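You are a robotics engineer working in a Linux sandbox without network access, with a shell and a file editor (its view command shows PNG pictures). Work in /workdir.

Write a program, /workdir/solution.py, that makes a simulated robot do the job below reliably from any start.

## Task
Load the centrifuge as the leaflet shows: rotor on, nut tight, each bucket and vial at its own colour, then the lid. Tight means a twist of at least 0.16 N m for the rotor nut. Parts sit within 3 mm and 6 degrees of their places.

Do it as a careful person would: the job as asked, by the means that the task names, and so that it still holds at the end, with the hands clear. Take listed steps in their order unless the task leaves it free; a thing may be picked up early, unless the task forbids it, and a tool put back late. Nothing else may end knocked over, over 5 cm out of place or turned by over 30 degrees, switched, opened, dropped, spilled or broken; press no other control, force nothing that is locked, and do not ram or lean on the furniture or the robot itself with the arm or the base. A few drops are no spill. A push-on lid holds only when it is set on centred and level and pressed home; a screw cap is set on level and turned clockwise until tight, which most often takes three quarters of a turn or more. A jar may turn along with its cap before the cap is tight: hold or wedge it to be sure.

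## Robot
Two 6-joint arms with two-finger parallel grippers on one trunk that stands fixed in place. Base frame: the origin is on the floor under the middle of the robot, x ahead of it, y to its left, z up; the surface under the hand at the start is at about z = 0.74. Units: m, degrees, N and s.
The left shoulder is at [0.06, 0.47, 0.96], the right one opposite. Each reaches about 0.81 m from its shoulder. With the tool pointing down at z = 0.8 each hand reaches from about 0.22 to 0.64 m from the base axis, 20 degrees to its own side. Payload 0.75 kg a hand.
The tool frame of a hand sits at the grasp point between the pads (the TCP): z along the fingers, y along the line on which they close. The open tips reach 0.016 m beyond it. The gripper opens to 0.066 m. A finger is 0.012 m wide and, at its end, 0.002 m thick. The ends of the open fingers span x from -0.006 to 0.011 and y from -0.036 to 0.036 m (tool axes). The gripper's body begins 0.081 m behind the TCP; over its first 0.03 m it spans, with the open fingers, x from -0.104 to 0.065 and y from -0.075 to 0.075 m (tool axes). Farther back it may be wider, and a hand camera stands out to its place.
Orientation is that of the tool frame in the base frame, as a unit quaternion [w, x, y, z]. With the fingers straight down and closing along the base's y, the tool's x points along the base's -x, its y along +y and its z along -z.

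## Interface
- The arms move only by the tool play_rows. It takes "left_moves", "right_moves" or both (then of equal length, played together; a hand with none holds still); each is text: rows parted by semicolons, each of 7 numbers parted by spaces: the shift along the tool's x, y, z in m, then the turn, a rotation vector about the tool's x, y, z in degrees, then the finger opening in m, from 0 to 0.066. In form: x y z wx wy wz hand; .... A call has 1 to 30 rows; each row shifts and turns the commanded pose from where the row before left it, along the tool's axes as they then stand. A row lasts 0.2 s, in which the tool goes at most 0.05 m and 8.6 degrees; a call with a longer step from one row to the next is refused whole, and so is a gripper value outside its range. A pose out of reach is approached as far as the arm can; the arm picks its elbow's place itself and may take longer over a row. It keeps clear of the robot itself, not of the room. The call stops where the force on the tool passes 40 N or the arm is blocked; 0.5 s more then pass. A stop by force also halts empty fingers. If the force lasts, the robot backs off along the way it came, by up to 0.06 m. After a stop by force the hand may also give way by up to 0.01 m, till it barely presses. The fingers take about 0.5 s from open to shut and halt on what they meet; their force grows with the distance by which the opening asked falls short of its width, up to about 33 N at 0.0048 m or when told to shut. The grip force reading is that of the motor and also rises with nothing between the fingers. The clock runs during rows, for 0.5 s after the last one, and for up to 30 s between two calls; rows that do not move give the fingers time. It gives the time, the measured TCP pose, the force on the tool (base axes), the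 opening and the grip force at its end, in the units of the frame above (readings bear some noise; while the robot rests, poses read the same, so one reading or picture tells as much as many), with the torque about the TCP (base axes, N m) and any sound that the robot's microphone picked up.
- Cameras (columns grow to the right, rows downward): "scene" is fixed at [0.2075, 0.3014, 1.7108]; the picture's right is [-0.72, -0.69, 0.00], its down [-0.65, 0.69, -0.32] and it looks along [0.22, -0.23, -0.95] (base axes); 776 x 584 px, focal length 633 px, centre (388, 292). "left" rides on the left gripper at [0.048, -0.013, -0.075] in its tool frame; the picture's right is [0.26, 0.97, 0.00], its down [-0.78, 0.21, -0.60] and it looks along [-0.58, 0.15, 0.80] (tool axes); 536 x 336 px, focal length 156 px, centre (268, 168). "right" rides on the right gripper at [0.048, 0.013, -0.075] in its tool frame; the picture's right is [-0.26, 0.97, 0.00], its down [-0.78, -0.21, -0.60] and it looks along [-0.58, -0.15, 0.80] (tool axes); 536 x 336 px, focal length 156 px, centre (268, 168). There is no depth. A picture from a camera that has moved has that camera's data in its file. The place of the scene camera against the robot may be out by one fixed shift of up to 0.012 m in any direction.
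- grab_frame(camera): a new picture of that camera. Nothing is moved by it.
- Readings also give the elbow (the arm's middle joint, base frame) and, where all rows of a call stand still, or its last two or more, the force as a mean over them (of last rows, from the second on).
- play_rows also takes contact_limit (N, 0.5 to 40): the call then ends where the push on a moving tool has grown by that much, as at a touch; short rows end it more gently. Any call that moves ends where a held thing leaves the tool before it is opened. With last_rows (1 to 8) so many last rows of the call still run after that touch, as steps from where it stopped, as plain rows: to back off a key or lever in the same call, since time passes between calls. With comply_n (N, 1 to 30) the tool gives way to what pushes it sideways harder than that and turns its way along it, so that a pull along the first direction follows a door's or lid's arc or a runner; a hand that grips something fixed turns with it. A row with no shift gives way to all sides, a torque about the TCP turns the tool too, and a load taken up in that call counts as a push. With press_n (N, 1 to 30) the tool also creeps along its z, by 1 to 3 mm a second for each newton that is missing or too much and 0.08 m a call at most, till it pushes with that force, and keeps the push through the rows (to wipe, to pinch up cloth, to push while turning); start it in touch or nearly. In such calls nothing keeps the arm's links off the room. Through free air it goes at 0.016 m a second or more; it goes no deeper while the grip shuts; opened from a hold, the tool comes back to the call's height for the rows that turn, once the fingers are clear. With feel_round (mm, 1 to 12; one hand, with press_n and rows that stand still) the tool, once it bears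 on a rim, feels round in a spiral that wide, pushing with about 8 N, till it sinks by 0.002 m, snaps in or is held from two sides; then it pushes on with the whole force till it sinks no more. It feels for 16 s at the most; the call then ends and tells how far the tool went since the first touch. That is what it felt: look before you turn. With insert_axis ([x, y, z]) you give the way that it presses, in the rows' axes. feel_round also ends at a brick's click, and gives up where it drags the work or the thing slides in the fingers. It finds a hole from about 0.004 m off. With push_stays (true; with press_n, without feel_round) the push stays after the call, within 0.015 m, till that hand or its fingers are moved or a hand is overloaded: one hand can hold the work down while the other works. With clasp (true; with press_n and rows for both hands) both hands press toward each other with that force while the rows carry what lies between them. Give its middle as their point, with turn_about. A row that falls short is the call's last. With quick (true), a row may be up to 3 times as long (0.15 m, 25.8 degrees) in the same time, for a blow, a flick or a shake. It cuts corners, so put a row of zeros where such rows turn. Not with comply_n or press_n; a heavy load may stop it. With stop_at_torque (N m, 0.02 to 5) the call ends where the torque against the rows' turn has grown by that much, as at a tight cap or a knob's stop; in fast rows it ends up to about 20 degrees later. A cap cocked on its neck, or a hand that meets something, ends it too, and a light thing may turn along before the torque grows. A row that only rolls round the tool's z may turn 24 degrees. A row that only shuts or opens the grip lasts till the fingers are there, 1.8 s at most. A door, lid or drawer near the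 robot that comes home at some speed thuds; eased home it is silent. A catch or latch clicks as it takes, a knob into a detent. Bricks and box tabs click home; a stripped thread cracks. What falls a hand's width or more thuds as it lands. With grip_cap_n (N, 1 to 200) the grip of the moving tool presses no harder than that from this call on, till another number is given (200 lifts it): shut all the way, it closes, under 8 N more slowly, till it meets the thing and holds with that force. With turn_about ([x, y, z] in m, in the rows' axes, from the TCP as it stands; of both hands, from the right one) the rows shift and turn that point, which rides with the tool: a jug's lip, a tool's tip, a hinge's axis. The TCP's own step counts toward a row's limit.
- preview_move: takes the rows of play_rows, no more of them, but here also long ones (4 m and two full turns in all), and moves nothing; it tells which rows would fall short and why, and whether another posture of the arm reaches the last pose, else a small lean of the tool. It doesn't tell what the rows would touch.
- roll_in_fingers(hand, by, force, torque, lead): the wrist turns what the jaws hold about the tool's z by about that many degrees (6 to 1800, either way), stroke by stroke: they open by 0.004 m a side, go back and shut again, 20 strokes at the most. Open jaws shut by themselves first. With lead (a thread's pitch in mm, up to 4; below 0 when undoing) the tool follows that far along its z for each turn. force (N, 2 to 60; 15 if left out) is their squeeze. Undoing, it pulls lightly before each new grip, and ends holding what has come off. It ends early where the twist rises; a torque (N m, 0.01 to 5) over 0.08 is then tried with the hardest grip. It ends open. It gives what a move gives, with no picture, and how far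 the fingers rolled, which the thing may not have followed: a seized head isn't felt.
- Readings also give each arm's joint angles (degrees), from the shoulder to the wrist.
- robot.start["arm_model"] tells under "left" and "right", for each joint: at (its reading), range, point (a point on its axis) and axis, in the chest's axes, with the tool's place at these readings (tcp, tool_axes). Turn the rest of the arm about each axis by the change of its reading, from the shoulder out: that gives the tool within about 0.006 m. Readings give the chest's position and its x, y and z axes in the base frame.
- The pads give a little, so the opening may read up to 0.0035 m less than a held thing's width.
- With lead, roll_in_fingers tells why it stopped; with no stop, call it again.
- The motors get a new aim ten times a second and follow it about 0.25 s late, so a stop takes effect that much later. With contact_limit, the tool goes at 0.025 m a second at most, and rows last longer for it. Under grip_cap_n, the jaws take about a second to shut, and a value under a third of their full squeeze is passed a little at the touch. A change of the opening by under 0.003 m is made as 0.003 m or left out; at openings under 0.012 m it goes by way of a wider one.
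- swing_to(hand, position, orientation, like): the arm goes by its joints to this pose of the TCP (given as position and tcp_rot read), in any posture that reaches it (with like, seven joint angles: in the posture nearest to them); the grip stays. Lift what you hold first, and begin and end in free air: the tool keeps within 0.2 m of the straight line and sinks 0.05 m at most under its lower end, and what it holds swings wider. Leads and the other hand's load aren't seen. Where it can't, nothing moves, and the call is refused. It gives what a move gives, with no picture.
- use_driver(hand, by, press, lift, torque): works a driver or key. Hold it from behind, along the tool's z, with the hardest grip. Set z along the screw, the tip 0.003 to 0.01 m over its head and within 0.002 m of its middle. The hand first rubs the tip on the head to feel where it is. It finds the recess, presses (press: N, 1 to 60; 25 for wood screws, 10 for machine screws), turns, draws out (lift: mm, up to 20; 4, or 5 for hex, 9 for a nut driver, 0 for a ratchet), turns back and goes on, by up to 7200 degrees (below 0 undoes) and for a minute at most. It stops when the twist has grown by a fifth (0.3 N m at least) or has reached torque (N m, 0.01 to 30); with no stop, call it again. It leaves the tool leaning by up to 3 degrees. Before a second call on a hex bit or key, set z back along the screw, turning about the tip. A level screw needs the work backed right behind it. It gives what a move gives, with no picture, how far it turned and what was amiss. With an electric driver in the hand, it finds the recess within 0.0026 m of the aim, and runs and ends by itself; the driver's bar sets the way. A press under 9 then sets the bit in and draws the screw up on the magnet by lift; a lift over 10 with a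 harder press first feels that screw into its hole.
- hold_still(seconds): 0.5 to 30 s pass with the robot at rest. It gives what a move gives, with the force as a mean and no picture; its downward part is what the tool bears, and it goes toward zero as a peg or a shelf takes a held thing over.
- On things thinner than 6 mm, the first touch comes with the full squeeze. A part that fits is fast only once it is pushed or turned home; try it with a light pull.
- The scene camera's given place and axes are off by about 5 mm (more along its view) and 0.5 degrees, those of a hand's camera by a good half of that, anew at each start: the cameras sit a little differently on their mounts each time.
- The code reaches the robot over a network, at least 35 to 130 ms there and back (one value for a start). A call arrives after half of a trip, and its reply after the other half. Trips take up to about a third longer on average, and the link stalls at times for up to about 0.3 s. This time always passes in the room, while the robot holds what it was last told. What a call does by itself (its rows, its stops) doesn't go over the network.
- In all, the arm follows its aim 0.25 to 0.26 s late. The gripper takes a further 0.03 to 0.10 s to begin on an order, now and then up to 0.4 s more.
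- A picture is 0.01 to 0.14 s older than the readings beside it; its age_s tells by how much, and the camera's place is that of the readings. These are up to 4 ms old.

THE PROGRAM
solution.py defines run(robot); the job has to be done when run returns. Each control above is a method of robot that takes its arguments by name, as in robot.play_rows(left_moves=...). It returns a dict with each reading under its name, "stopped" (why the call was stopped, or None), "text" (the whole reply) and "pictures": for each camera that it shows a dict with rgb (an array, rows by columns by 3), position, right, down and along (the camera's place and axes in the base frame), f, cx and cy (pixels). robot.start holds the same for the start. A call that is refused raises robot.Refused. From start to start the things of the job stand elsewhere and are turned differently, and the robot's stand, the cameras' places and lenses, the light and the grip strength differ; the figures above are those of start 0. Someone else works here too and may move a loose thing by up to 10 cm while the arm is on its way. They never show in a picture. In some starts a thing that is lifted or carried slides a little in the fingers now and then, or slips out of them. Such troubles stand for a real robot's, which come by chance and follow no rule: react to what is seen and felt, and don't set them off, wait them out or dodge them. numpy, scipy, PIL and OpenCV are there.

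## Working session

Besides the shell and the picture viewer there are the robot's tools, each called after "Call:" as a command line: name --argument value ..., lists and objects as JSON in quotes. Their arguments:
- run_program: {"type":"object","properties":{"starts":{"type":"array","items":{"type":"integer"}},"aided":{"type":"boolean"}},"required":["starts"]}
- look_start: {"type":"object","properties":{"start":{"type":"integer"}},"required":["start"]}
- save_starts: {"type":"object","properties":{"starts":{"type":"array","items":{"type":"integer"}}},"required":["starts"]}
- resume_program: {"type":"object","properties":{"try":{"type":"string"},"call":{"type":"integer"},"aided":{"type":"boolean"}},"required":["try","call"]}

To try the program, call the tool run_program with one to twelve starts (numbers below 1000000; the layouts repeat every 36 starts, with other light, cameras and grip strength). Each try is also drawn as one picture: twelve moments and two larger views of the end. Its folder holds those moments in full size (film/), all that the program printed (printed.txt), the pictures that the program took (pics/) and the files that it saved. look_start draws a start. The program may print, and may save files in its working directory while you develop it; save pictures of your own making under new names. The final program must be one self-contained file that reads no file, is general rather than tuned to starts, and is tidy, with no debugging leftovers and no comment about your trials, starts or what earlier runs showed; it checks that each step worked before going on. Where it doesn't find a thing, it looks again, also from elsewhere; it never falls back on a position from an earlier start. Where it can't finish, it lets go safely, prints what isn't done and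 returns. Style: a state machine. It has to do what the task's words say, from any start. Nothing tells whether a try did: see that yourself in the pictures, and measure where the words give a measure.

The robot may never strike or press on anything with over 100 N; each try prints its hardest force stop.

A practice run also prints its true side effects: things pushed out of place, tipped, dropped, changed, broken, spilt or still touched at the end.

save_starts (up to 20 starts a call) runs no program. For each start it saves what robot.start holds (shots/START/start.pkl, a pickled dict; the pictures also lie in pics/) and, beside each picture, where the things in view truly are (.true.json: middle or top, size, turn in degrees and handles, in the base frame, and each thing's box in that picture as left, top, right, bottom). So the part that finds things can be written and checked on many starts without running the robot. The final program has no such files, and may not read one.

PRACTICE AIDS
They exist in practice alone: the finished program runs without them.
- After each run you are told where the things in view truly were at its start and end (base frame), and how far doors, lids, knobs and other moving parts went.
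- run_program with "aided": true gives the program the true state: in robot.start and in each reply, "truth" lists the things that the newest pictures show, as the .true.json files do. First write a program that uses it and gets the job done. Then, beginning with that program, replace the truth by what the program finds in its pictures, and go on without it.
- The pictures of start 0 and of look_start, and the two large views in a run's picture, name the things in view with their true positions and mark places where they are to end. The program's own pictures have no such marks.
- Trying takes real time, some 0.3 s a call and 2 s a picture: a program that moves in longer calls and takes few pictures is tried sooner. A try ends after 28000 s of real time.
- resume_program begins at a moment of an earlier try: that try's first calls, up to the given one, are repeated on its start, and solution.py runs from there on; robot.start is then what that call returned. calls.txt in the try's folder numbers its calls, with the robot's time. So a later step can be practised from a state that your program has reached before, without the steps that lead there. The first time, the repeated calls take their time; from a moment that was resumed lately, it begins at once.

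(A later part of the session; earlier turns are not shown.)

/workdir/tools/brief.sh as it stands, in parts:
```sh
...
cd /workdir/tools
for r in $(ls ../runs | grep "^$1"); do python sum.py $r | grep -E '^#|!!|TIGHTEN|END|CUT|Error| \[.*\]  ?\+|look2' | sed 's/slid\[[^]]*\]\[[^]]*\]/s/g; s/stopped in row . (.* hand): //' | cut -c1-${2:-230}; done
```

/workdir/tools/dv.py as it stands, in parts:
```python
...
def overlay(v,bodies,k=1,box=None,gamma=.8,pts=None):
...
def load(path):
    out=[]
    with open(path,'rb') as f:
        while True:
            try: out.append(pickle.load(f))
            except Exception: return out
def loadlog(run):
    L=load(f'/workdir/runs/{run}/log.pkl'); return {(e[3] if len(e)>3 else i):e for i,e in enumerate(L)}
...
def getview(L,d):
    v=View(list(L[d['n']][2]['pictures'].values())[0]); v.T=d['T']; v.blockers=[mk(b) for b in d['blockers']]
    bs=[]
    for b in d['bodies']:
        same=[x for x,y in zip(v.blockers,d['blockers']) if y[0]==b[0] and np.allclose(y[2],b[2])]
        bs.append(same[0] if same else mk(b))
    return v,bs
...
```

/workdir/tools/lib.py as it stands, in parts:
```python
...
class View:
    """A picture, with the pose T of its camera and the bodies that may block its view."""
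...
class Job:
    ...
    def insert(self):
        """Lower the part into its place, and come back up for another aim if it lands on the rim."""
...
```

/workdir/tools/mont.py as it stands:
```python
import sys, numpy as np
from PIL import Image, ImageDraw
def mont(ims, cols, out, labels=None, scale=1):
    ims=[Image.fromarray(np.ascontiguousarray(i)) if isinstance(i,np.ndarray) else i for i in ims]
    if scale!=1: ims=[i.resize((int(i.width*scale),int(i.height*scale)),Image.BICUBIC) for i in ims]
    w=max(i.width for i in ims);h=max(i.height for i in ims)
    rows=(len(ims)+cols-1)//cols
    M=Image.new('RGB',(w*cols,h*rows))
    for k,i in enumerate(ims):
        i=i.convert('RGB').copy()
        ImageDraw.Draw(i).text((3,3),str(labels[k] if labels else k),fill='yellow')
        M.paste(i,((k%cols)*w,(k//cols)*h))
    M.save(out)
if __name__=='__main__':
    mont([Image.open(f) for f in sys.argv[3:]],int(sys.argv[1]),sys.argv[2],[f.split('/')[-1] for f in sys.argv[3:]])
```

Call:
run_program --starts '[214,199,204,193,191,181,189,190,194,195,206,207]'

```text
start 214: the program ran to its end; ended at 1178 s after 658 calls; force stops 0; side effects: none; picture: runs/026_start214/film.png
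truly, at the start (base frame, m): white centrifuge middle [0.52, -0.009, 0.814], turned -89.0 degrees; rotor middle [0.59, -0.207, 0.762], turned -54.0 degrees; red bucket middle [0.471, -0.17, 0.773], turned 91.0 degrees; red vial middle [0.432, 0.137, 0.78], turned 91.0 degrees; red bucket middle [0.427, -0.267, 0.773], turned 87.0 degrees; red vial middle [0.338, 0.113, 0.78], turned 49.0 degrees; blue bucket middle [0.461, -0.349, 0.753], turned -120.0 degrees; blue vial middle [0.334, 0.216, 0.78], turned 151.0 degrees; blue bucket middle [0.345, -0.189, 0.773], turned 26.0 degrees; blue vial middle [0.431, 0.189, 0.78], turned 91.0 degrees; centrifuge lid middle [0.56, 0.203, 0.778], turned 91.0 degrees; rotor nut middle [0.416, 0.251, 0.758], turned 91.0 degrees; green kit board middle [0.497, -0.009, 0.758], turned -89.0 degrees; sample label middle [0.536, -0.435, 0.815], turned -90.0 degrees; green lead middle [0.589, 0.345, 0.743]
truly, at the end (base frame, m): white centrifuge middle [0.52, -0.009, 0.814], turned -89.0 degrees; rotor middle [0.532, -0.008, 0.854], turned -88.0 degrees; red bucket middle [0.534, -0.049, 0.839], turned 91.0 degrees; red vial middle [0.432, 0.137, 0.78], turned 91.0 degrees; red bucket middle [0.53, 0.032, 0.839], turned 126.0 degrees; red vial middle [0.338, 0.113, 0.78], turned 49.0 degrees; blue bucket middle [0.414, -0.074, 0.819], turned -141.0 degrees; blue vial middle [0.334, 0.216, 0.78], turned 151.0 degrees; blue bucket middle [0.573, -0.007, 0.839], turned -83.0 degrees; blue vial middle [0.431, 0.189, 0.78], turned 91.0 degrees; centrifuge lid middle [0.56, 0.203, 0.778], turned 91.0 degrees; rotor nut middle [0.532, -0.009, 0.874], turned 147.0 degrees; brown mailer left inner wall middle [0.415, -0.531, 0.741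], turned to 0.0 degrees (shut 90.0, open 0.0); brown mailer left front ear middle [0.318, -0.605, 0.741], turned to -0.0 degrees (shut 90.0, open 0.0); sample label middle [0.536, -0.435, 0.815], turned -90.0 degrees; brown mailer left wall top middle [0.415, -0.565, 0.741], turned to 0.0 degrees (shut 90.0, open 0.0)
truly, parts that move: brown mailer left inner wall turns from 90 (shut) to 0 (open) degrees: 0 at the start, 0 to 0 on the way, 0 at the end; brown mailer left front ear turns from 90 (shut) to 0 (open) degrees: -0 at the start, -0 to -0 on the way, -0 at the end; brown mailer left wall top turns from 90 (shut) to 0 (open) degrees: 0 at the start, 0 to 0 on the way, 0 at the end; brown mailer front wall turns from 90 (shut) to 0 (open) degrees: 0 at the start, 0 to 0 on the way, 0 at the end; brown mailer left outer wall turns from 90 (shut) to 0 (open) degrees: 0 at the start, 0 to 0 on the way, 0 at the end
Not done, as a part is not to be found. Not in place: blue bucket, blue vial, blue vial, red vial, red vial, lid.

start 199: the program ran to its end; ended at 766 s after 430 calls; force stops 0; side effects: none; picture: runs/026_start199/film.png
truly, at the start (base frame, m): white centrifuge middle [0.452, -0.092, 0.814], turned -86.0 degrees; rotor middle [0.531, -0.287, 0.762], turned -51.0 degrees; red bucket middle [0.41, -0.255, 0.773], turned 94.0 degrees; red vial middle [0.405, 0.05, 0.759], turned 138.0 degrees; red bucket middle [0.289, -0.378, 0.773], turned -79.0 degrees; red vial middle [0.373, 0.012, 0.758], turned -84.0 degrees; blue bucket middle [0.401, -0.391, 0.773], turned 154.0 degrees; blue vial middle [0.318, 0.133, 0.78], turned -81.0 degrees; blue bucket middle [0.306, -0.268, 0.773], turned 129.0 degrees;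 blue vial middle [0.386, 0.122, 0.78], turned -78.0 degrees; centrifuge lid middle [0.517, 0.116, 0.778], turned -175.0 degrees; rotor nut middle [0.34, 0.199, 0.758], turned -131.0 degrees; sample label middle [0.486, -0.485, 0.815], turned -90.0 degrees; label feeder middle [0.521, -0.485, 0.777], turned -90.0 degrees; green kit board middle [0.43, -0.093, 0.758], turned -86.0 degrees; brown mailer left inner wall middle [0.365, -0.581, 0.741], turned to 0.0 degrees (shut 90.0, open 0.0)
truly, at the end (base frame, m): white centrifuge middle [0.452, -0.092, 0.814], turned -86.0 degrees; rotor middle [0.465, -0.091, 0.854], turned -86.0 degrees; red bucket middle [0.462, -0.052, 0.839], turned 129.0 degrees; red vial middle [0.462, -0.052, 0.85], turned -12.0 degrees; red bucket middle [0.467, -0.132, 0.839], turned -5.0 degrees; red vial middle [0.373, 0.012, 0.758], turned -84.0 degrees; blue bucket middle [0.505, -0.088, 0.839], turned 165.0 degrees; blue vial middle [0.506, -0.088, 0.85], turned -108.0 degrees; blue bucket middle [0.424, -0.094, 0.839], turned 134.0 degrees; blue vial middle [0.425, -0.095, 0.85], turned -99.0 degrees; centrifuge lid middle [0.518, 0.116, 0.778], turned -175.0 degrees; rotor nut middle [0.465, -0.091, 0.874], turned -25.0 degrees; sample label middle [0.486, -0.485, 0.815], turned -90.0 degrees; brown mailer left inner wall middle [0.365, -0.581, 0.741], turned to 0.0 degrees (shut 90.0, open 0.0); label feeder middle [0.521, -0.485, 0.777], turned -90.0 degrees; brown mailer left wall top middle [0.365, -0.615, 0.741], turned to 0.0 degrees (shut 90.0, open 0.0)
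truly, parts that move: brown mailer left inner wall turns from 90 (shut) to 0 (open) degrees: 0 at the start, 0 to 0 on the way, 0 at the end; brown mailer left wall top turns from 90 (shut) to 0 (open) degrees: 0 at the start, 0 to 0 on the way, 0 at the end; brown mailer left front ear turns from 90 (shut) to 0 (open) degrees: -0 at the start, -0 to -0 on the way, -0 at the end; brown mailer front wall turns from 90 (shut) to 0 (open) degrees: 0 at the start, 0 to 0 on the way, 0 at the end; brown mailer left outer wall turns from 90 (shut) to 0 (open) degrees: 0 at the start, 0 to 0 on the way, 0 at the end
Not done, as there is no way to take the red vial to its place. Not in place: red vial, lid.

start 204: the program ran to its end; ended at 814 s after 521 calls; force stops 1, the hardest at 40 N; side effects: none; picture: runs/026_start204/film.png
truly, at the start (base frame, m): white centrifuge middle [0.498, 0.055, 0.814], turned -92.0 degrees; rotor middle [0.606, -0.151, 0.762], turned 29.0 degrees; red bucket middle [0.441, -0.103, 0.773], turned 88.0 degrees; red vial middle [0.418, 0.206, 0.78], turned 88.0 degrees; red bucket middle [0.32, -0.131, 0.773], turned 132.0 degrees; red vial middle [0.346, 0.237, 0.78], turned -155.0 degrees; blue bucket middle [0.406, -0.28, 0.753], turned 8.0 degrees; blue vial middle [0.341, 0.301, 0.78], turned -49.0 degrees; blue bucket middle [0.379, -0.101, 0.773], turned 88.0 degrees; blue vial middle [0.42, 0.258, 0.78], turned 88.0 degrees; centrifuge lid middle [0.55, 0.265, 0.778], turned 88.0 degrees; rotor nut middle [0.359, 0.344, 0.758], turned -32.0 degrees; green kit board middle [0.476, 0.056, 0.758], turned -92.0 degrees; sample label middle [0.536, -0.335, 0.815], turned -90.0 degrees; green lead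 middle [0.589, 0.445, 0.743]; label feeder middle [0.571, -0.335, 0.777], turned -90.0 degrees
truly, at the end (base frame, m): white centrifuge middle [0.498, 0.056, 0.814], turned -92.0 degrees; rotor middle [0.51, 0.056, 0.854], turned 87.0 degrees; red bucket middle [0.513, 0.095, 0.839], turned 104.0 degrees; red vial middle [0.508, 0.016, 0.85], turned 77.0 degrees; red bucket middle [0.508, 0.016, 0.839], turned 110.0 degrees; red vial middle [0.513, 0.095, 0.85], turned -155.0 degrees; blue bucket middle [0.47, 0.058, 0.839], turned -141.0 degrees; blue vial middle [0.47, 0.059, 0.85], turned -53.0 degrees; blue bucket middle [0.55, 0.054, 0.839], turned 136.0 degrees; blue vial middle [0.55, 0.055, 0.85], turned 58.0 degrees; centrifuge lid middle [0.512, 0.055, 0.883], turned 68.0 degrees; rotor nut middle [0.51, 0.055, 0.874], turned 1.0 degrees; brown mailer left front ear middle [0.318, -0.505, 0.741], turned to -0.0 degrees (shut 90.0, open 0.0); brown mailer left wall top middle [0.415, -0.465, 0.741], turned to 0.0 degrees (shut 90.0, open 0.0); brown mailer left inner wall middle [0.415, -0.431, 0.741], turned to 0.0 degrees (shut 90.0, open 0.0); brown mailer left outer wall middle [0.415, -0.5, 0.741], turned to 0.0 degrees (shut 90.0, open 0.0)
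truly, parts that move: brown mailer left front ear turns from 90 (shut) to 0 (open) degrees: -0 at the start, -0 to -0 on the way, -0 at the end; brown mailer left wall top turns from 90 (shut) to 0 (open) degrees: 0 at the start, 0 to 0 on the way, 0 at the end; brown mailer left inner wall turns from 90 (shut) to 0 (open) degrees: 0 at the start, 0 to 0 on the way, 0 at the end; brown mailer left outer wall turns from 90 (shut) to 0 (open) degrees: 0 at the start, 0 to 0 on the way, 0 at the end; brown mailer left lid wing turns from 90 (shut) to 0 (open) degrees: 0 at the start, 0 to 0 on the way, 0 at the end; brown mailer left back ear turns from 90 (shut) to 0 (open) degrees: 0 at the start, 0 to 0 on the way, 0 at the end; brown mailer front wall turns from 90 (shut) to 0 (open) degrees: 0 at the start, 0 to 0 on the way, 0 at the end; brown mailer back wall turns from 90 (shut) to 0 (open) degrees: -0 at the start, -0 to -0 on the way, -0 at the end

start 193: the program ran to its end; ended at 873 s after 520 calls; force stops 0; side effects: none; picture: runs/026_start193/film.png
truly, at the start (base frame, m): white centrifuge middle [0.483, 0.058, 0.814], turned -92.0 degrees; rotor middle [0.571, -0.161, 0.762], turned -37.0 degrees; red bucket middle [0.452, -0.096, 0.773], turned 120.0 degrees; red vial middle [0.348, 0.166, 0.78], turned -154.0 degrees; red bucket middle [0.322, -0.233, 0.773], turned -74.0 degrees; red vial middle [0.292, 0.225, 0.77], turned -126.0 degrees; blue bucket middle [0.421, -0.164, 0.773], turned 88.0 degrees; blue vial middle [0.328, 0.285, 0.78], turned -112.0 degrees; blue bucket middle [0.266, -0.131, 0.753], turned 104.0 degrees; blue vial middle [0.406, 0.261, 0.78], turned 88.0 degrees; centrifuge lid middle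 [0.56, 0.284, 0.778], turned -79.0 degrees; rotor nut middle [0.423, 0.347, 0.758], turned 144.0 degrees; green kit board middle [0.46, 0.059, 0.758], turned -92.0 degrees; sample label middle [0.536, -0.335, 0.815], turned -90.0 degrees; label feeder middle [0.571, -0.335, 0.777], turned -90.0 degrees; brown mailer left inner wall middle [0.415, -0.431, 0.741], turned to 0.0 degrees (shut 90.0, open 0.0)
truly, at the end (base frame, m): white centrifuge middle [0.483, 0.058, 0.814], turned -92.0 degrees; rotor middle [0.495, 0.058, 0.854], turned 86.0 degrees; red bucket middle [0.492, 0.017, 0.839], turned 106.0 degrees; red vial middle [0.492, 0.018, 0.85], turned -175.0 degrees; red bucket middle [0.499, 0.097, 0.839], turned -44.0 degrees; red vial middle [0.5, 0.097, 0.85], turned -125.0 degrees; blue bucket middle [0.536, 0.054, 0.839], turned 145.0 degrees; blue vial middle [0.456, 0.06, 0.85], turned -121.0 degrees; blue bucket middle [0.456, 0.06, 0.839], turned -154.0 degrees; blue vial middle [0.536, 0.053, 0.85], turned 57.0 degrees; centrifuge lid middle [0.498, 0.058, 0.883], turned -99.0 degrees; rotor nut middle [0.495, 0.058, 0.874], turned 105.0 degrees; brown mailer left front ear middle [0.318, -0.505, 0.741], turned to -0.0 degrees (shut 90.0, open 0.0); brown mailer left wall top middle [0.415, -0.465, 0.741], turned to 0.0 degrees (shut 90.0, open 0.0); brown mailer left outer wall middle [0.415, -0.5, 0.741], turned to 0.0 degrees (shut 90.0, open 0.0); brown mailer left inner wall middle [0.415, -0.431, 0.741], turned to 0.0 degrees (shut 90.0, open 0.0)
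truly, parts that move: brown mailer left inner wall turns from 90 (shut) to 0 (open) degrees: 0 at the start, 0 to 0 on the way, 0 at the end; brown mailer left front ear turns from 90 (shut) to 0 (open) degrees: -0 at the start, -0 to -0 on the way, -0 at the end; brown mailer left wall top turns from 90 (shut) to 0 (open) degrees: 0 at the start, 0 to 0 on the way, 0 at the end; brown mailer left outer wall turns from 90 (shut) to 0 (open) degrees: 0 at the start, 0 to 0 on the way, 0 at the end; brown mailer front wall turns from 90 (shut) to 0 (open) degrees: 0 at the start, 0 to 0 on the way, 0 at the end

start 191: the program ran to its end; ended at 731 s after 452 calls; force stops 0; side effects: none; picture: runs/026_start191/film.png
truly, at the start (base frame, m): white centrifuge middle [0.477, 0.106, 0.814], turned -96.0 degrees; rotor middle [0.566, -0.099, 0.762], turned -158.0 degrees; red bucket middle [0.408, -0.047, 0.773], turned 84.0 degrees; red vial middle [0.408, 0.262, 0.78], turned 84.0 degrees; red bucket middle [0.323, -0.167, 0.773], turned -8.0 degrees; red vial middle [0.318, 0.287, 0.78], turned -111.0 degrees; blue bucket middle [0.379, -0.168, 0.773], turned -8.0 degrees; blue vial middle [0.288, 0.349, 0.748], turned 80.0 degrees; blue bucket middle [0.284, -0.026, 0.773], turned -95.0 degrees; blue vial middle [0.414, 0.314, 0.78], turned 84.0 degrees; centrifuge lid middle [0.544, 0.311, 0.778], turned 84.0 degrees; rotor nut middle [0.349, 0.367, 0.758], turned -156.0 degrees; green kit board middle [0.454, 0.109, 0.758], turned -96.0 degrees; sample label middle [0.536, -0.285, 0.815], turned -90.0 degrees; label feeder middle [0.571, -0.285, 0.777], turned -90.0 degrees
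truly, at the end (base frame, m): white centrifuge middle [0.477, 0.106, 0.814], turned -96.0 degrees; rotor middle [0.489, 0.105, 0.854], turned -93.0 degrees; red bucket middle [0.487, 0.065, 0.839], turned 27.0 degrees; red vial middle [0.488, 0.065, 0.85], turned 65.0 degrees; red bucket middle [0.491, 0.146, 0.839], turned 13.0 degrees; red vial middle [0.49, 0.146, 0.85], turned -111.0 degrees; blue bucket middle [0.449, 0.107, 0.839], turned 93.0 degrees; blue vial middle [0.449, 0.107, 0.85], turned 21.0 degrees; blue bucket middle [0.529, 0.104, 0.839], turned -51.0 degrees; blue vial middle [0.529, 0.104, 0.85], turned 74.0 degrees; centrifuge lid middle [0.49, 0.104, 0.883], turned 64.0 degrees; rotor nut middle [0.489, 0.105, 0.874], turned -151.0 degrees; brown mailer left front ear middle [0.318, -0.455, 0.741], turned to -0.0 degrees (shut 90.0, open 0.0); brown mailer left outer wall middle [0.415, -0.45, 0.741], turned to 0.0 degrees (shut 90.0, open 0.0); brown mailer front wall middle [0.317, -0.59, 0.741], turned to 0.0 degrees (shut 90.0, open 0.0); brown mailer left wall top middle [0.415, -0.415, 0.741], turned to 0.0 degrees (shut 90.0, open 0.0)
truly, parts that move: brown mailer left front ear turns from 90 (shut) to 0 (open) degrees: -0 at the start, -0 to -0 on the way, -0 at the end; brown mailer left outer wall turns from 90 (shut) to 0 (open) degrees: 0 at the start, 0 to 0 on the way, 0 at the end; brown mailer left wall top turns from 90 (shut) to 0 (open) degrees: 0 at the start, 0 to 0 on the way, 0 at the end; brown mailer front wall turns from 90 (shut) to 0 (open) degrees: 0 at the start, 0 to 0 on the way, 0 at the end; brown mailer left inner wall turns from 90 (shut) to 0 (open) degrees: 0 at the start, 0 to 0 on the way, 0 at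 the end; brown mailer right outer wall turns from 90 (shut) to 0 (open) degrees: 0 at the start, 0 to 0 on the way, 0 at the end; brown mailer right front ear turns from 90 (shut) to 0 (open) degrees: -0 at the start, -0 to -0 on the way, -0 at the end

start 181: the program ran to its end; ended at 933 s after 600 calls; force stops 0; side effects: none; picture: runs/026_start181/film.png
truly, at the start (base frame, m): white centrifuge middle [0.53, 0.054, 0.814], turned -92.0 degrees; rotor middle [0.575, -0.129, 0.762], turned 98.0 degrees; red bucket middle [0.473, -0.104, 0.773], turned 88.0 degrees; red vial middle [0.45, 0.205, 0.78], turned 88.0 degrees; red bucket middle [0.369, -0.183, 0.773], turned -165.0 degrees; red vial middle [0.363, 0.216, 0.78], turned -68.0 degrees; blue bucket middle [0.471, -0.169, 0.773], turned 88.0 degrees; blue vial middle [0.379, 0.251, 0.78], turned -28.0 degrees; blue bucket middle [0.372, -0.068, 0.773], turned 2.0 degrees; blue vial middle [0.452, 0.257, 0.78], turned 88.0 degrees; centrifuge lid middle [0.578, 0.291, 0.778], turned -98.0 degrees; rotor nut middle [0.422, 0.368, 0.753], turned 160.0 degrees; green kit board middle [0.508, 0.055, 0.758], turned -92.0 degrees
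truly, at the end (base frame, m): white centrifuge middle [0.531, 0.054, 0.814], turned -92.0 degrees; rotor middle [0.543, 0.053, 0.854], turned -94.0 degrees; red bucket middle [0.54, 0.013, 0.839], turned 99.0 degrees; red vial middle [0.541, 0.013, 0.85], turned 92.0 degrees; red bucket middle [0.546, 0.093, 0.839], turned -133.0 degrees; red vial middle [0.547, 0.092, 0.85], turned -48.0 degrees; blue bucket middle [0.503, 0.057, 0.839], turned 174.0 degrees; blue vial middle [0.503, 0.057, 0.85], turned -19.0 degrees; blue bucket middle [0.583, 0.05, 0.839], turned 39.0 degrees; blue vial middle [0.584, 0.05, 0.85], turned 44.0 degrees; centrifuge lid middle [0.545, 0.054, 0.883], turned -118.0 degrees; rotor nut middle [0.543, 0.054, 0.874], turned 54.0 degrees; brown mailer left front ear middle [0.368, -0.505, 0.741], turned to -0.0 degrees (shut 90.0, open 0.0); brown mailer left wall top middle [0.465, -0.465, 0.741], turned to 0.0 degrees (shut 90.0, open 0.0); brown mailer left outer wall middle [0.465, -0.5, 0.741], turned to 0.0 degrees (shut 90.0, open 0.0); brown mailer left inner wall middle [0.465, -0.431, 0.741], turned to 0.0 degrees (shut 90.0, open 0.0)
truly, parts that move: brown mailer left front ear turns from 90 (shut) to 0 (open) degrees: -0 at the start, -0 to -0 on the way, -0 at the end; brown mailer left wall top turns from 90 (shut) to 0 (open) degrees: 0 at the start, 0 to 0 on the way, 0 at the end; brown mailer left inner wall turns from 90 (shut) to 0 (open) degrees: 0 at the start, 0 to 0 on the way, 0 at the end; brown mailer left outer wall turns from 90 (shut) to 0 (open) degrees: 0 at the start, 0 to 0 on the way, 0 at the end; brown mailer front wall turns from 90 (shut) to 0 (open) degrees: 0 at the start, 0 to 0 on the way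, 0 at the end; brown mailer right front ear turns from 90 (shut) to 0 (open) degrees: -0 at the start, -0 to -0 on the way, -0 at the end

start 189: the program ran to its end; ended at 1150 s after 837 calls; force stops 1, the hardest at 46 N; side effects: none; picture: runs/026_start189/film.png
truly, at the start (base frame, m): white centrifuge middle [0.554, 0.025, 0.814], turned -96.0 degrees; rotor middle [0.616, -0.2, 0.762], turned 103.0 degrees; red bucket middle [0.484, -0.128, 0.773], turned 84.0 degrees; red vial middle [0.486, 0.181, 0.78], turned 84.0 degrees; red bucket middle [0.329, -0.219, 0.763], turned 81.0 degrees; red vial middle [0.373, 0.177, 0.77], turned 34.0 degrees; blue bucket middle [0.485, -0.263, 0.773], turned -98.0 degrees; blue vial middle [0.443, 0.239, 0.78], turned 84.0 degrees; blue bucket middle [0.383, -0.137, 0.773], turned -112.0 degrees; blue vial middle [0.492, 0.233, 0.78], turned 84.0 degrees; centrifuge lid middle [0.623, 0.23, 0.778], turned 84.0 degrees; rotor nut middle [0.416, 0.303, 0.758], turned -3.0 degrees; green kit board middle [0.532, 0.027, 0.758], turned -96.0 degrees; sample label middle [0.586, -0.385, 0.815], turned -90.0 degrees
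truly, at the end (base frame, m): white centrifuge middle [0.554, 0.025, 0.814], turned -96.0 degrees; rotor middle [0.566, 0.024, 0.854], turned 83.0 degrees; red bucket middle [0.484, -0.128, 0.773], turned 84.0 degrees; red vial middle [0.486, 0.18, 0.78], turned 85.0 degrees; red bucket middle [0.329, -0.219, 0.763], turned 81.0 degrees; red vial middle [0.373, 0.177, 0.77], turned 34.0 degrees; blue bucket middle [0.42, 0.13, 0.773], turned 45.0 degrees; blue vial middle [0.443, 0.239, 0.78], turned 84.0 degrees; blue bucket middle [0.607, 0.018, 0.839], turned -59.0 degrees; blue vial middle [0.493, 0.233, 0.78], turned 84.0 degrees; centrifuge lid middle [0.623, 0.229, 0.778], turned 84.0 degrees; rotor nut middle [0.567, 0.024, 0.874], turned 86.0 degrees; brown mailer left front ear middle [0.368, -0.555, 0.741], turned to -0.0 degrees (shut 90.0, open 0.0); brown mailer left inner wall middle [0.465, -0.481, 0.741], turned to 0.0 degrees (shut 90.0, open 0.0); brown mailer left wall top middle [0.465, -0.515, 0.741], turned to 0.0 degrees (shut 90.0, open 0.0); brown mailer left outer wall middle [0.465, -0.55, 0.741], turned to 0.0 degrees (shut 90.0, open 0.0)
truly, parts that move: brown mailer left front ear turns from 90 (shut) to 0 (open) degrees: -0 at the start, -0 to -0 on the way, -0 at the end; brown mailer left inner wall turns from 90 (shut) to 0 (open) degrees: 0 at the start, 0 to 0 on the way, 0 at the end; brown mailer left wall top turns from 90 (shut) to 0 (open) degrees: 0 at the start, 0 to 0 on the way, 0 at the end; brown mailer left outer wall turns from 90 (shut) to 0 (open) degrees: 0 at the start, 0 to 0 on the way, 0 at the end; brown mailer front wall turns from 90 (shut) to 0 (open) degrees: 0 at the start, 0 to 0 on the way, 0 at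 the end
Not done, as the blue bucket does not go into its place. Not in place: blue bucket, blue bucket, red bucket, red bucket, blue vial, blue vial, red vial, red vial, lid.

start 190: the program ran to its end; ended at 2702 s after 1923 calls; force stops 0; side effects: none; picture: runs/026_start190/film.png
truly, at the start (base frame, m): white centrifuge middle [0.522, -0.005, 0.814], turned -89.0 degrees; rotor middle [0.599, -0.228, 0.762], turned -105.0 degrees; red bucket middle [0.472, -0.166, 0.773], turned 91.0 degrees; red vial middle [0.432, 0.118, 0.78], turned 111.0 degrees; red bucket middle [0.394, -0.288, 0.773], turned -57.0 degrees; red vial middle [0.385, 0.14, 0.78], turned 91.0 degrees; blue bucket middle [0.447, -0.283, 0.773], turned 21.0 degrees; blue vial middle [0.326, 0.203, 0.77], turned 71.0 degrees; blue bucket middle [0.38, -0.193, 0.773], turned 147.0 degrees; blue vial middle [0.442, 0.237, 0.78], turned 110.0 degrees; centrifuge lid middle [0.569, 0.244, 0.778], turned 170.0 degrees; rotor nut middle [0.321, 0.285, 0.748], turned 174.0 degrees; green kit board middle [0.5, -0.006, 0.758], turned -89.0 degrees; sample label middle [0.586, -0.385, 0.815], turned -90.0 degrees
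truly, at the end (base frame, m): white centrifuge middle [0.522, -0.006, 0.814], turned -90.0 degrees; rotor middle [0.535, -0.006, 0.854], turned -87.0 degrees; red bucket middle [0.472, -0.166, 0.773], turned 91.0 degrees; red vial middle [0.432, 0.119, 0.78], turned 111.0 degrees; red bucket middle [0.394, -0.287, 0.773], turned -57.0 degrees; red vial middle [0.386, 0.141, 0.78], turned 91.0 degrees; blue bucket middle [0.447, -0.282, 0.773], turned 21.0 degrees; blue vial middle [0.326, 0.203, 0.77], turned 71.0 degrees; blue bucket middle [0.38, -0.192, 0.773], turned 147.0 degrees; blue vial middle [0.442, 0.238, 0.78], turned 110.0 degrees; centrifuge lid middle [0.569, 0.245, 0.778], turned 170.0 degrees; rotor nut middle [0.535, -0.006, 0.874], turned -154.0 degrees; green kit board middle [0.5, -0.005, 0.758], turned -89.0 degrees; brown mailer front wall middle [0.367, -0.69, 0.741], turned to 0.0 degrees (shut 90.0, open 0.0); centrifuge leaflet middle [0.861, -0.112, 0.873], turned -99.0 degrees; brown mailer left front ear middle [0.368, -0.555, 0.741], turned to -0.0 degrees (shut 90.0, open 0.0)
truly, parts that move: brown mailer left front ear turns from 90 (shut) to 0 (open) degrees: -0 at the start, -0 to -0 on the way, -0 at the end; brown mailer left inner wall turns from 90 (shut) to 0 (open) degrees: 0 at the start, 0 to 0 on the way, 0 at the end; brown mailer left wall top turns from 90 (shut) to 0 (open) degrees: 0 at the start, 0 to 0 on the way, 0 at the end; brown mailer left outer wall turns from 90 (shut) to 0 (open) degrees: 0 at the start, 0 to 0 on the way, 0 at the end; brown mailer front wall turns from 90 (shut) to 0 (open) degrees: 0 at the start, 0 to 0 on the way, 0 at the end
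cut

start 194: the program ran to its end; ended at 718 s after 429 calls; force stops 0; side effects: none; picture: runs/026_start194/film.png
truly, at the start (base frame, m): white centrifuge middle [0.468, 0.05, 0.814], turned -90.0 degrees; rotor middle [0.554, -0.154, 0.762], turned -42.0 degrees; red bucket middle [0.415, -0.11, 0.773], turned 90.0 degrees; red vial middle [0.402, 0.176, 0.78], turned 11.0 degrees; red bucket middle [0.315, -0.19, 0.773], turned -153.0 degrees; red vial middle [0.309, 0.214, 0.78], turned 105.0 degrees; blue bucket middle [0.411, -0.247, 0.773], turned -44.0 degrees; blue vial middle [0.333, 0.25, 0.78], turned 90.0 degrees; blue bucket middle [0.293, -0.096, 0.773], turned 153.0 degrees; blue vial middle [0.383, 0.25, 0.78], turned 90.0 degrees; centrifuge lid middle [0.607, 0.283, 0.776], turned -65.0 degrees; rotor nut middle [0.355, 0.344, 0.758], turned 149.0 degrees; green kit board middle [0.445, 0.05, 0.758], turned -90.0 degrees; sample label middle [0.536, -0.335, 0.815], turned -90.0 degrees
truly, at the end (base frame, m): white centrifuge middle [0.468, 0.05, 0.814], turned -90.0 degrees; rotor middle [0.48, 0.05, 0.854], turned -90.0 degrees; red bucket middle [0.48, 0.011, 0.839], turned 91.0 degrees; red vial middle [0.479, 0.011, 0.85], turned 0.0 degrees; red bucket middle [0.481, 0.09, 0.839], turned -134.0 degrees; red vial middle [0.481, 0.09, 0.85], turned 115.0 degrees; blue bucket middle [0.44, 0.05, 0.839], turned -7.0 degrees; blue vial middle [0.44, 0.05, 0.85], turned 80.0 degrees; blue bucket middle [0.519, 0.051, 0.839], turned -152.0 degrees; blue vial middle [0.519, 0.051, 0.85], turned 109.0 degrees; centrifuge lid middle [0.482, 0.05, 0.883], turned -115.0 degrees; rotor nut middle [0.48,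 0.05, 0.874], turned 180.0 degrees; brown mailer left front ear middle [0.318, -0.505, 0.741], turned to -0.0 degrees (shut 90.0, open 0.0); brown mailer left wall top middle [0.415, -0.465, 0.741], turned to 0.0 degrees (shut 90.0, open 0.0); brown mailer left inner wall middle [0.415, -0.431, 0.741], turned to 0.0 degrees (shut 90.0, open 0.0); brown mailer left outer wall middle [0.415, -0.5, 0.741], turned to 0.0 degrees (shut 90.0, open 0.0)
truly, parts that move: brown mailer left front ear turns from 90 (shut) to 0 (open) degrees: -0 at the start, -0 to -0 on the way, -0 at the end; brown mailer left wall top turns from 90 (shut) to 0 (open) degrees: 0 at the start, 0 to 0 on the way, 0 at the end; brown mailer left inner wall turns from 90 (shut) to 0 (open) degrees: 0 at the start, 0 to 0 on the way, 0 at the end; brown mailer left outer wall turns from 90 (shut) to 0 (open) degrees: 0 at the start, 0 to 0 on the way, 0 at the end; brown mailer back wall turns from 90 (shut) to 0 (open) degrees: -0 at the start, -0 to -0 on the way, -0 at the end

start 195: the program ran to its end; ended at 150 s after 120 calls; force stops 0; side effects: none; picture: runs/026_start195/film.png
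truly, at the start (base frame, m): white centrifuge middle [0.458, 0.051, 0.814], turned -86.0 degrees; rotor middle [0.551, -0.163, 0.762], turned -4.0 degrees; red bucket middle [0.415, -0.112, 0.773], turned 94.0 degrees; red vial middle [0.384, 0.174, 0.78], turned 50.0 degrees; red bucket middle [0.368, -0.227, 0.773], turned -90.0 degrees; red vial middle [0.286, 0.222, 0.78], turned -156.0 degrees; blue bucket middle [0.42, -0.177, 0.773], turned 94.0 degrees; blue vial middle [0.263, 0.307, 0.78], turned -136.0 degrees; blue bucket middle [0.322, -0.134, 0.773], turned -3.0 degrees; blue vial middle [0.358, 0.276, 0.78], turned -121.0 degrees; centrifuge lid middle [0.49, 0.265, 0.778], turned 94.0 degrees; rotor nut middle [0.328, 0.352, 0.752], turned -132.0 degrees; green kit board middle [0.435, 0.05, 0.758], turned -86.0 degrees; sample label middle [0.486, -0.335, 0.815], turned -90.0 degrees; label feeder middle [0.521, -0.335, 0.777], turned -90.0 degrees; green lead middle [0.539, 0.445, 0.743]
truly, at the end (base frame, m): white centrifuge middle [0.458, 0.052, 0.814], turned -86.0 degrees; rotor middle [0.292, -0.058, 0.762], turned -55.0 degrees; red vial middle [0.384, 0.174, 0.78], turned 50.0 degrees; red vial middle [0.286, 0.222, 0.78], turned -156.0 degrees; blue vial middle [0.263, 0.308, 0.78], turned -136.0 degrees; blue bucket middle [0.153, -0.141, 0.661], turned -112.0 degrees; blue vial middle [0.358, 0.277, 0.78], turned -121.0 degrees; centrifuge lid middle [0.49, 0.265, 0.778], turned 94.0 degrees; rotor nut middle [0.328, 0.353, 0.752], turned -132.0 degrees; green lead middle [0.539, 0.445, 0.743]; purple lead middle [0.54, 0.55, 0.743]; black lead middle [0.539, 0.655, 0.743]
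truly, parts that move: brown mailer left front ear turns from 90 (shut) to 0 (open) degrees: -0 at the start, -0 to -0 on the way, -0 at the end; brown mailer left wall top turns from 90 (shut) to 0 (open) degrees: 0 at the start, 0 to 0 on the way, 0 at the end; brown mailer left inner wall turns from 90 (shut) to 0 (open) degrees: 0 at the start, 0 to 0 on the way, 0 at the end; brown mailer left outer wall turns from 90 (shut) to 0 (open) degrees: 0 at the start, 0 to 0 on the way, 0 at the end
Not done, as the right arm could not reach its aim. Not in place: rotor, rotor nut, blue bucket, blue bucket, red bucket, red bucket, blue vial, blue vial, red vial, red vial, lid.
Not done: the rotor nut was not felt to be tight.

start 206: the program ran to its end; ended at 794 s after 478 calls; force stops 0; side effects: none; picture: runs/026_start206/film.png
truly, at the start (base frame, m): white centrifuge middle [0.518, 0.091, 0.814], turned -91.0 degrees; rotor middle [0.582, -0.11, 0.762], turned -56.0 degrees; red bucket middle [0.464, -0.069, 0.773], turned 89.0 degrees; red vial middle [0.43, 0.216, 0.78], turned 20.0 degrees; red bucket middle [0.289, -0.161, 0.753], turned 95.0 degrees; red vial middle [0.341, 0.236, 0.78], turned 107.0 degrees; blue bucket middle [0.464, -0.134, 0.773], turned 89.0 degrees; blue vial middle [0.386, 0.292, 0.78], turned 89.0 degrees; blue bucket middle [0.34, -0.035, 0.773], turned -178.0 degrees; blue vial middle [0.436, 0.291, 0.78], turned 89.0 degrees; centrifuge lid middle [0.566, 0.301, 0.778], turned 89.0 degrees; rotor nut middle [0.446, 0.352, 0.758], turned -56.0 degrees; green kit board middle [0.496, 0.091, 0.758], turned -91.0 degrees; green lead middle [0.589, 0.445, 0.743]; sample label middle [0.536, -0.335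, 0.815], turned -90.0 degrees; green plug middle [0.705, 0.419, 0.747], turned -90.0 degrees
truly, at the end (base frame, m): white centrifuge middle [0.518, 0.091, 0.814], turned -91.0 degrees; rotor middle [0.531, 0.091, 0.854], turned -93.0 degrees; red bucket middle [0.529, 0.05, 0.839], turned 41.0 degrees; red vial middle [0.528, 0.051, 0.85], turned 10.0 degrees; red bucket middle [0.533, 0.131, 0.839], turned -124.0 degrees; red vial middle [0.533, 0.13, 0.85], turned 106.0 degrees; blue bucket middle [0.491, 0.093, 0.839], turned 10.0 degrees; blue vial middle [0.491, 0.093, 0.85], turned 79.0 degrees; blue bucket middle [0.571, 0.089, 0.839], turned -141.0 degrees; blue vial middle [0.571, 0.089, 0.85], turned 89.0 degrees; centrifuge lid middle [0.531, 0.091, 0.883], turned 69.0 degrees; rotor nut middle [0.531, 0.091, 0.874], turned -82.0 degrees; brown mailer left front ear middle [0.318, -0.505, 0.741], turned to -0.0 degrees (shut 90.0, open 0.0); brown mailer left wall top middle [0.415, -0.465, 0.741], turned to 0.0 degrees (shut 90.0, open 0.0); brown mailer left inner wall middle [0.415, -0.431, 0.741], turned to 0.0 degrees (shut 90.0, open 0.0); brown mailer left outer wall middle [0.415, -0.5, 0.741], turned to 0.0 degrees (shut 90.0, open 0.0)
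truly, parts that move: brown mailer left front ear turns from 90 (shut) to 0 (open) degrees: -0 at the start, -0 to -0 on the way, -0 at the end; brown mailer left wall top turns from 90 (shut) to 0 (open) degrees: 0 at the start, 0 to 0 on the way, 0 at the end; brown mailer left inner wall turns from 90 (shut) to 0 (open) degrees: 0 at the start, 0 to 0 on the way, 0 at the end; brown mailer left outer wall turns from 90 (shut) to 0 (open) degrees: 0 at the start, 0 to 0 on the way, 0 at the end; brown mailer front wall turns from 90 (shut) to 0 (open) degrees: 0 at the start, 0 to 0 on the way, 0 at the end; brown mailer right front ear turns from 90 (shut) to 0 (open) degrees: -0 at the start, -0 to -0 on the way, -0 at the end; brown mailer left back ear turns from 90 (shut) to 0 (open) degrees: 0 at the start, 0 to 0 on the way, 0 at the end

start 207: the program ran to its end; ended at 123 s after 80 calls; force stops 0; side effects: none; picture: runs/026_start207/film.png
truly, at the start (base frame, m): white centrifuge middle [0.522, 0.114, 0.814], turned -96.0 degrees; rotor middle [0.565, -0.092, 0.762], turned -61.0 degrees; red bucket middle [0.452, -0.039, 0.773], turned 84.0 degrees; red vial middle [0.387, 0.245, 0.78], turned 171.0 degrees; red bucket middle [0.328, -0.134, 0.773], turned -4.0 degrees; red vial middle [0.33, 0.305, 0.748], turned 81.0 degrees; blue bucket middle [0.401, -0.144, 0.773], turned -164.0 degrees; blue vial middle [0.375, 0.363, 0.78], turned 66.0 degrees; blue bucket middle [0.314, 0.016, 0.763], turned 44.0 degrees; blue vial middle [0.461, 0.322, 0.78], turned 84.0 degrees; centrifuge lid middle [0.591, 0.318, 0.778], turned 84.0 degrees; rotor nut middle [0.418, 0.402, 0.758], turned -36.0 degrees; green kit board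 middle [0.5, 0.116, 0.758], turned -96.0 degrees; sample label middle [0.536, -0.285, 0.815], turned -90.0 degrees
truly, at the end (base frame, m): white centrifuge middle [0.522, 0.114, 0.814], turned -96.0 degrees; rotor middle [0.565, -0.092, 0.762], turned -61.0 degrees; red bucket middle [0.452, -0.039, 0.773], turned 84.0 degrees; red vial middle [0.387, 0.245, 0.78], turned 171.0 degrees; red bucket middle [0.328, -0.134, 0.773], turned -4.0 degrees; red vial middle [0.33, 0.305, 0.748], turned 81.0 degrees; blue bucket middle [0.401, -0.144, 0.773], turned -164.0 degrees; blue vial middle [0.375, 0.363, 0.78], turned 66.0 degrees; blue bucket middle [0.314, 0.016, 0.763], turned 44.0 degrees; blue vial middle [0.461, 0.322, 0.78], turned 84.0 degrees; centrifuge lid middle [0.591, 0.318, 0.778], turned 84.0 degrees; rotor nut middle [0.418, 0.402, 0.758], turned -36.0 degrees; brown mailer left front ear middle [0.318, -0.455, 0.741], turned to -0.0 degrees (shut 90.0, open 0.0); brown mailer left outer wall middle [0.415, -0.45, 0.741], turned to 0.0 degrees (shut 90.0, open 0.0); brown mailer left wall top middle [0.415, -0.415, 0.741], turned to 0.0 degrees (shut 90.0, open 0.0); brown mailer front wall middle [0.317, -0.59, 0.741], turned to 0.0 degrees (shut 90.0, open 0.0)
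truly, parts that move: brown mailer left front ear turns from 90 (shut) to 0 (open) degrees: -0 at the start, -0 to -0 on the way, -0 at the end; brown mailer left outer wall turns from 90 (shut) to 0 (open) degrees: 0 at the start, 0 to 0 on the way, 0 at the end; brown mailer left wall top turns from 90 (shut) to 0 (open) degrees: 0 at the start, 0 to 0 on the way, 0 at the end; brown mailer front wall turns from 90 (shut) to 0 (open) degrees: 0 at the start, 0 to 0 on the way, 0 at the end; brown mailer right front ear turns from 90 (shut) to 0 (open) degrees: -0 at the start, -0 to -0 on the way, -0 at the end; brown mailer right outer wall turns from 90 (shut) to 0 (open) degrees: 0 at the start, 0 to 0 on the way, 0 at the end
Not done, as the kit is not where it was. Not in place: rotor, rotor nut, blue bucket, blue bucket, red bucket, red bucket, blue vial, blue vial, red vial, red vial, lid.
Not done: the rotor nut was not felt to be tight.
```

```bash
cd /workdir/tools && for r in 207 195; do python sum.py 026_start$r | cut -c1-420; done; for r in 214 199 189 190; do python sum.py 026_start$r | tail -n +5| sed 's/slid\[[^]]*\]\[[^]]*\]/s/g; s/stopped in row . (.* hand): //' | grep -E '!!|TIGHTEN|END|CUT|Error|\]  ?\+|look2|STAGE' | cut -c1-330; echo; done
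```

```text
# 026_start207
0 SURVEY look2  - [red vial[-190 169 -1] t89 d501, red vial[-126 115 30] t0 d460, blue vial[-151 231 30] t0 d453, blue vial[-61 200 30] t0 d413] + [red vial[-191 114 !!9: the kit is not where it was
11 SURVEY  - [] + [red vial[-190 169 -1] t88 d501, red vial[-126 115 30] t0 d460, blue vial[-151 231 30] t0 d439, blue vial[-62 200 30] t0 d413]  - [red vial[-190 169 -1] t88 d501, red vial[-126 115 30] t0 d460, blue vial[-151 231 30] t0 d439, blue vial[-62 200 30] t0 d413] + [] !!21: the kit is not where it was
23 SURVEY  - [] + [red vial[-190 169 -1] t88 d501, blue vial[-151 231 30] t0 d453, red vial[-126 115 30] t0 d444] look2  - [red vial[-190 169 -1] t88 d501, blue vial[-151 231 30] t0 d453, red vial[-126 115 30] t0 d444] + [] !!33: the kit is not where it was
35 SURVEY  - [] + [red vial[-190 169 -1] t89 d501, blue vial[-151 231 30] t0 d467, red vial[-126 115 30] t0 d460] !!43: the kit is not where it was
45 SURVEY !!53: the kit is not where it was
55 SURVEY  - [] + [blue vial[-62 200 30] t0 d413]  - [rotor nut[-113 275 8] t0 d522, red vial[-190 169 -1] t89 d513, blue vial[-151 231 30] t0 d453, blue vial[-62 200 30] t0 d413] + [] !!65: the kit is not where it was
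67 SURVEY  - [] + [rotor nut[-113 275 8] t0 d522, red vial[-190 169 -1] t89 d501, blue vial[-151 231 30] t0 d467]  - [red vial[-126 115 30] t0 d444, red vial[-190 169 -1] t89 d501] + [] !!77: the kit is not where it was
79 FINISH
 80 END real 158 of 214 ['the kit is not
# 026_start195
0 SURVEY  - [rotor nut[-88 303 12] t49 d367] + [rotor nut[-93 306 12] t49 d440]
14 rotor R30/3.5 (0.4 1.0 22) slid[ 1.5 0. -1.1][-0.5 4.8 -1.4] slid[ 2.3 0.1 -2.5][-1.7 9.7 -1.4] (-0.9 -0.3 18) (0.1 1.2 22) slid[ 0.6 0. -0.8][0.1 2.9 0.3] slid[ 1.1 0.1 -1.9][0.2 6.3 0.3] (0.6 0.8 22) slid[-0.5 -0.1 0.9][-0.2 -2.8 -0.3] slid[ 0.8 0. -1.6][0.3 5.2 0.5] (-2.1 1.8 24) slid[ 0.5 -0.1 -1.2][0.2 4.2 0.1] (-1.0 1.9 24) (1.6 -0.1 23) slid[ 0.5 -0. -1.7][ 0.1 5.1 -0.2] slid[10.4 0.1 2.1][1.6 6.9 0.9] (-0.
94 PUT_ASIDE slid[16. 0.4 -1.3][-23.6 9.4 -4.7]  [('right hand out of reach, approached as far as the arm can', 'row 16 (row 16: !!97: the right arm could not reach its aim
98 PUT_ASIDE  [('right hand out of reach, approached as far as the arm can', 'row 4 (row 4: j !!99: the right arm could not reach its aim
100 PUT_ASIDE  [('right hand out of reach, approached as far as the arm can', 'row 5 (row 5: j !!101: the right arm could not reach its aim
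102 PUT_ASIDE  [('right hand out of reach, approached as far as the arm can', 'row 4 (row 4: j !!103: the right arm could not reach its aim
104 PUT_ASIDE  [('right hand out of reach, approached as far as the arm can', 'row 5 (row 5: j !!105: the right arm could not reach its aim
106 PUT_ASIDE  [('right hand out of reach, approached as far as the arm can', 'row 1 (row 1: j !!109: the right arm could not reach its aim
110 PUT_ASIDE  [('right hand out of reach, approached as far as the arm can', 'row 1 (row 1: j !!113: the right arm could not reach its aim
114 PUT_ASIDE  [('right hand out of reach, approached as far as the arm can', 'row 1 (row 1: j !!117: the right arm could not reach its aim
117 FINISH  [('heard', 'thud, thud')]  [('right hand out of reach, approached as far as the arm can', 'row 1 (row 1: j !!120: the right arm could not reach its aim
120 END real 279 of 323 ['the rotor does
73 TIGHTEN stop@313 stop@319
327 blue bucket R38/9.1  - [] + [red vial[ 3 -135 9] t89 d687] s s (-0.4 -0.3 26) (0.6 -0.0 23)
353 red bucket R0/6.9 STAGE s
400 red bucket R23/1.4  - [red vial[ 3 -135 9] t89 d687] + [] s (0.2 -0.2 29) (0.9 0.1 6)
427 blue bucket t86 R90/26.4 STAGE !!450: the blue bucket did not stay where it was put
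452 SURVEY  - [blue bucket[-67 -78 78] t0 d400] + []
600 SURVEY  - [] + [blue bucket[-110 4 12] t84 d82]
616 blue bucket t84 R-0/28.0 STAGE  - [blue bucket[-110 4 12] t84 d0] + []
658 END real 1698 of 1972 ['the blue buc

64 TIGHTEN stop@156 stop@162
295 red vial t87 L-82/18.0 STAGE s
353 blue vial R30/2.9 s (0.9 -0.8 35) (0.8 -1.4 3) !!379: there is no way to take the red vial to its place
381 SURVEY  - [] + [red vial[-49 109 9] t88 d258] !!387: there is no way to take the red vial to its place
389 SURVEY  - [] + [red vial[-49 109 9] t88 d245] !!395: there is no way to take the red vial to its place
397 SURVEY  - [] + [red vial[-49 109 9] t88 d258] !!403: there is no way to take the red vial to its place
405 SURVEY  - [] + [red vial[-49 109 9] t88 d245] !!411: there is no way to take the red vial to its place
413 SURVEY  - [] + [red vial[-49 109 9] t88 d245] !!419: there is no way to take the red vial to its place
421 SURVEY  - [] + [red vial[-49 109 9] t88 d258] !!427: there is no way to take the red vial to its place
430 END real 1282 of 1470 ['there is no 

121 TIGHTEN stop@336 stop@347
355 blue bucket L45/9.3 s (1.2 1.8 25) (2.7 2.3 13) !!381: the blue bucket did not stay where it was put
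389 blue bucket R0/16.3 STAGE
409 blue bucket L38/11.3 (4.7 -5.1 47) s (2.1 -1.1 45) s (1.7 -0.4 45) s (1.4 -0.9 45) s (2.3 -0.9 45) s (5.1 -2.5 46) s (7.4 -4.4 46) s (-4.8 3.0 46) !!487: the blue bucket does not go into its place
488 PUT_ASIDE s s look2
501 blue bucket L-52/12.0 s s (4.2 -1.2 44) (3.7 -1.3 44) (3.5 -1.6 43) s (0.7 -1.1 43) (3.2 -0.8 43) (3.6 -1.6 43) (3.6 -1.2 43) (3.6 -1.4 43) !!580: the blue bucket does not go into its place
592 blue bucket L-45/13.3  - [] + [red vial[-185 130 -1] t88 d432] s s s (2.7 -0.8 41) s (3.3 -1.6 39) (2.2 -0.2 40) (2.4 -1.4 40) (3.3 -2.0 39) (3.7 0.7 40) (2.9 -0.7 40) s (4.9 2.9 41) !!669: the blue bucket does not go into its place
670 PUT_ASIDE s !!681: the blue bucket did not stay where it was put
683 SURVEY  - [blue bucket[-127 82 23] t0 d400, red vial[-185 130 -1] t88 d400] + [blue bucket[-119 103 13] t83 d453]
689 blue bucket t83 L68/26.9 STAGE !!696: the left arm was the force on the tool 
704 blue bucket t85 L-90/33.5 STAGE
725 blue bucket t82 L-60/19.7 STAGE
745 blue bucket L-45/11.9 s s s (6.7 -2.5 41) s s (7.8 -3.0 40) s s (1.8 -1.5 42) (3.2 -1.7 43) (3.9 -2.0 42) (3.3 -1.1 42) s (2.8 -1.2 43) (3.4 -1.4 43) !!823: the blue bucket does not go into its place
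837 END real 2077 of 2285 ['the blue buc

122 TIGHTEN stop@337 stop@350 stop@355 stop@360 stop@365 stop@370 stop@375 stop@385 stop@390 stop@395 stop@400 stop@405 stop@410 stop@415 stop@420 stop@425 stop@430 stop@435 stop@440 stop@446 stop@453 stop@469 stop@474 stop@479 stop@484 stop@489 !!491: the nut does not get tight
499 TIGHTEN stop@505 stop@519 stop@525 stop@530 stop@535 stop@540 stop@545 stop@550 stop@555 stop@560 stop@565 stop@570 stop@575 stop@580 stop@585 stop@590 stop@595 stop@600 stop@605 stop@610 stop@615 stop@620 stop@625 stop@630 stop@635 stop@645 stop@650 stop@655 stop@660 stop@665 stop@670 stop@675 stop@680 stop@685 stop@690 sto
878 TIGHTEN stop@899 stop@905 stop@916 stop@922 stop@937 stop@1000 stop@1015 stop@1065 stop@1080 stop@1116 stop@1137 stop@1168 stop@1180 stop@1205 stop@1222 stop@1227 stop@1232 stop@1237 stop@1263 stop@1288 stop@1293 stop@1324 stop@1329 stop@1344 stop@1349 stop@1354 stop@1359 stop@1371 stop@1376 stop@1391 stop@1396 stop@1406 sto
1520 TIGHTEN stop@1527 stop@1543 stop@1555 stop@1723 stop@1783 stop@1809 stop@1900
1923 CUT
1923 END real 4888 of 5001 ['the nut doe
```

```bash
cd /workdir/tools && awk '$1<=45' ../runs/026_start207/trace.txt | cut -c1-200; cat > /tmp/t1.py <<'E'
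import sys; sys.path.insert(0,'/workdir/tools')
from dv import *
L=loadlog('026_start207'); V={d['n']:d for d in load('/workdir/runs/026_start207/views.pkl')}
ims=[];labs=[]
for n in range(1,22):
    if L[n][0]=='grab_frame' and L[n][1]['camera']!='scene':
        if n in V: v,bs=getview(L,V[n])
        else: v,bs=View(list(L[n][2]['pictures'].values())[0]),[]
        ims.append(overlay(v,bs+v.blockers[:1],1)); labs.append(n)
mont(ims,3,'/workdir/view/a.png',labs)
E
python /tmp/t1.py
```

```text
  0 == survey t0 
  3   stock - [] + ['blue bucket[ -68. -270.   23.] t0 d551', 'blue bucket[-173. -120.   13.] t0 d538', 'rotor nut[-113.  275.    8.] t0 d522', 'rotor[  89. -200.   12.] t0 d516', 'red bucket[-142. -2
  5 == search t3 
  7   look2 40/110 d[11.6 -2.8 -2.1]1.9
  7   stock - ['red vial[-190.  169.   -1.] t89 d501', 'red vial[-126.  115.   30.] t0 d460', 'blue vial[-151.  231.   30.] t0 d453', 'blue vial[-61. 200.  30.] t0 d413'] + ['red vial[-191.  114.   -1
  9   look FAILED ['19/133', '41/130']
  9 SETBACK the kit is not where it was
  9 == recover t14 
 11   move err [-0.1  0.4 -1.7] 0.3 F [ 1.6  0.9 -5.3] tq0.02 op66.0
 11 == survey t18 
 15   stock - [] + ['red vial[-190.  169.   -1.] t88 d501', 'red vial[-126.  115.   30.] t0 d460', 'blue vial[-151.  231.   30.] t0 d439', 'blue vial[-62. 200.  30.] t0 d413']
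 17 == search t24 
 19   look 39/110 d[2.9 0.1 0.2]0.8
 19   stock - ['red vial[-190.  169.   -1.] t88 d501', 'red vial[-126.  115.   30.] t0 d460', 'blue vial[-151.  231.   30.] t0 d439', 'blue vial[-62. 200.  30.] t0 d413'] + []
 21   look FAILED ['24/153', '31/168']
 21 SETBACK the kit is not where it was
 21 == recover t34 
 23   move err [ 0.9 -0.4 -0.9] 0.5 F [ 1.5  0.6 -5.7] tq0.01 op66.0
 23 == survey t37 
 27   stock - [] + ['red vial[-190.  169.   -1.] t88 d501', 'blue vial[-151.  231.   30.] t0 d453', 'red vial[-126.  115.   30.] t0 d444']
 29 == search t43 
 31   look2 42/118 d[ 1.  -1.  -0.4]0.9
 31   stock - ['red vial[-190.  169.   -1.] t88 d501', 'blue vial[-151.  231.   30.] t0 d453', 'red vial[-126.  115.   30.] t0 d444'] + []
 33   look FAILED ['21/176', '44/213']
 33 SETBACK the kit is not where it was
 33 == recover t51 
 35   move err [1.3 0.7 1. ] 0.3 F [ 2.1  0.1 -4.3] tq0.00 op66.0
 35 == survey t54 
 39   stock - [] + ['red vial[-190.  169.   -1.] t89 d501', 'blue vial[-151.  231.   30.] t0 d467', 'red vial[-126.  115.   30.] t0 d460']
 41 == search t60 
 43   look FAILED ['35/114', '36/114']
 43 SETBACK the kit is not where it was
 43 == recover t66 
 45   move err [1.6 0.1 0.8] 0.3 F [ 1.3  0.7 -6.1] tq-0.02 op66.0
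 45 == survey t69 
```

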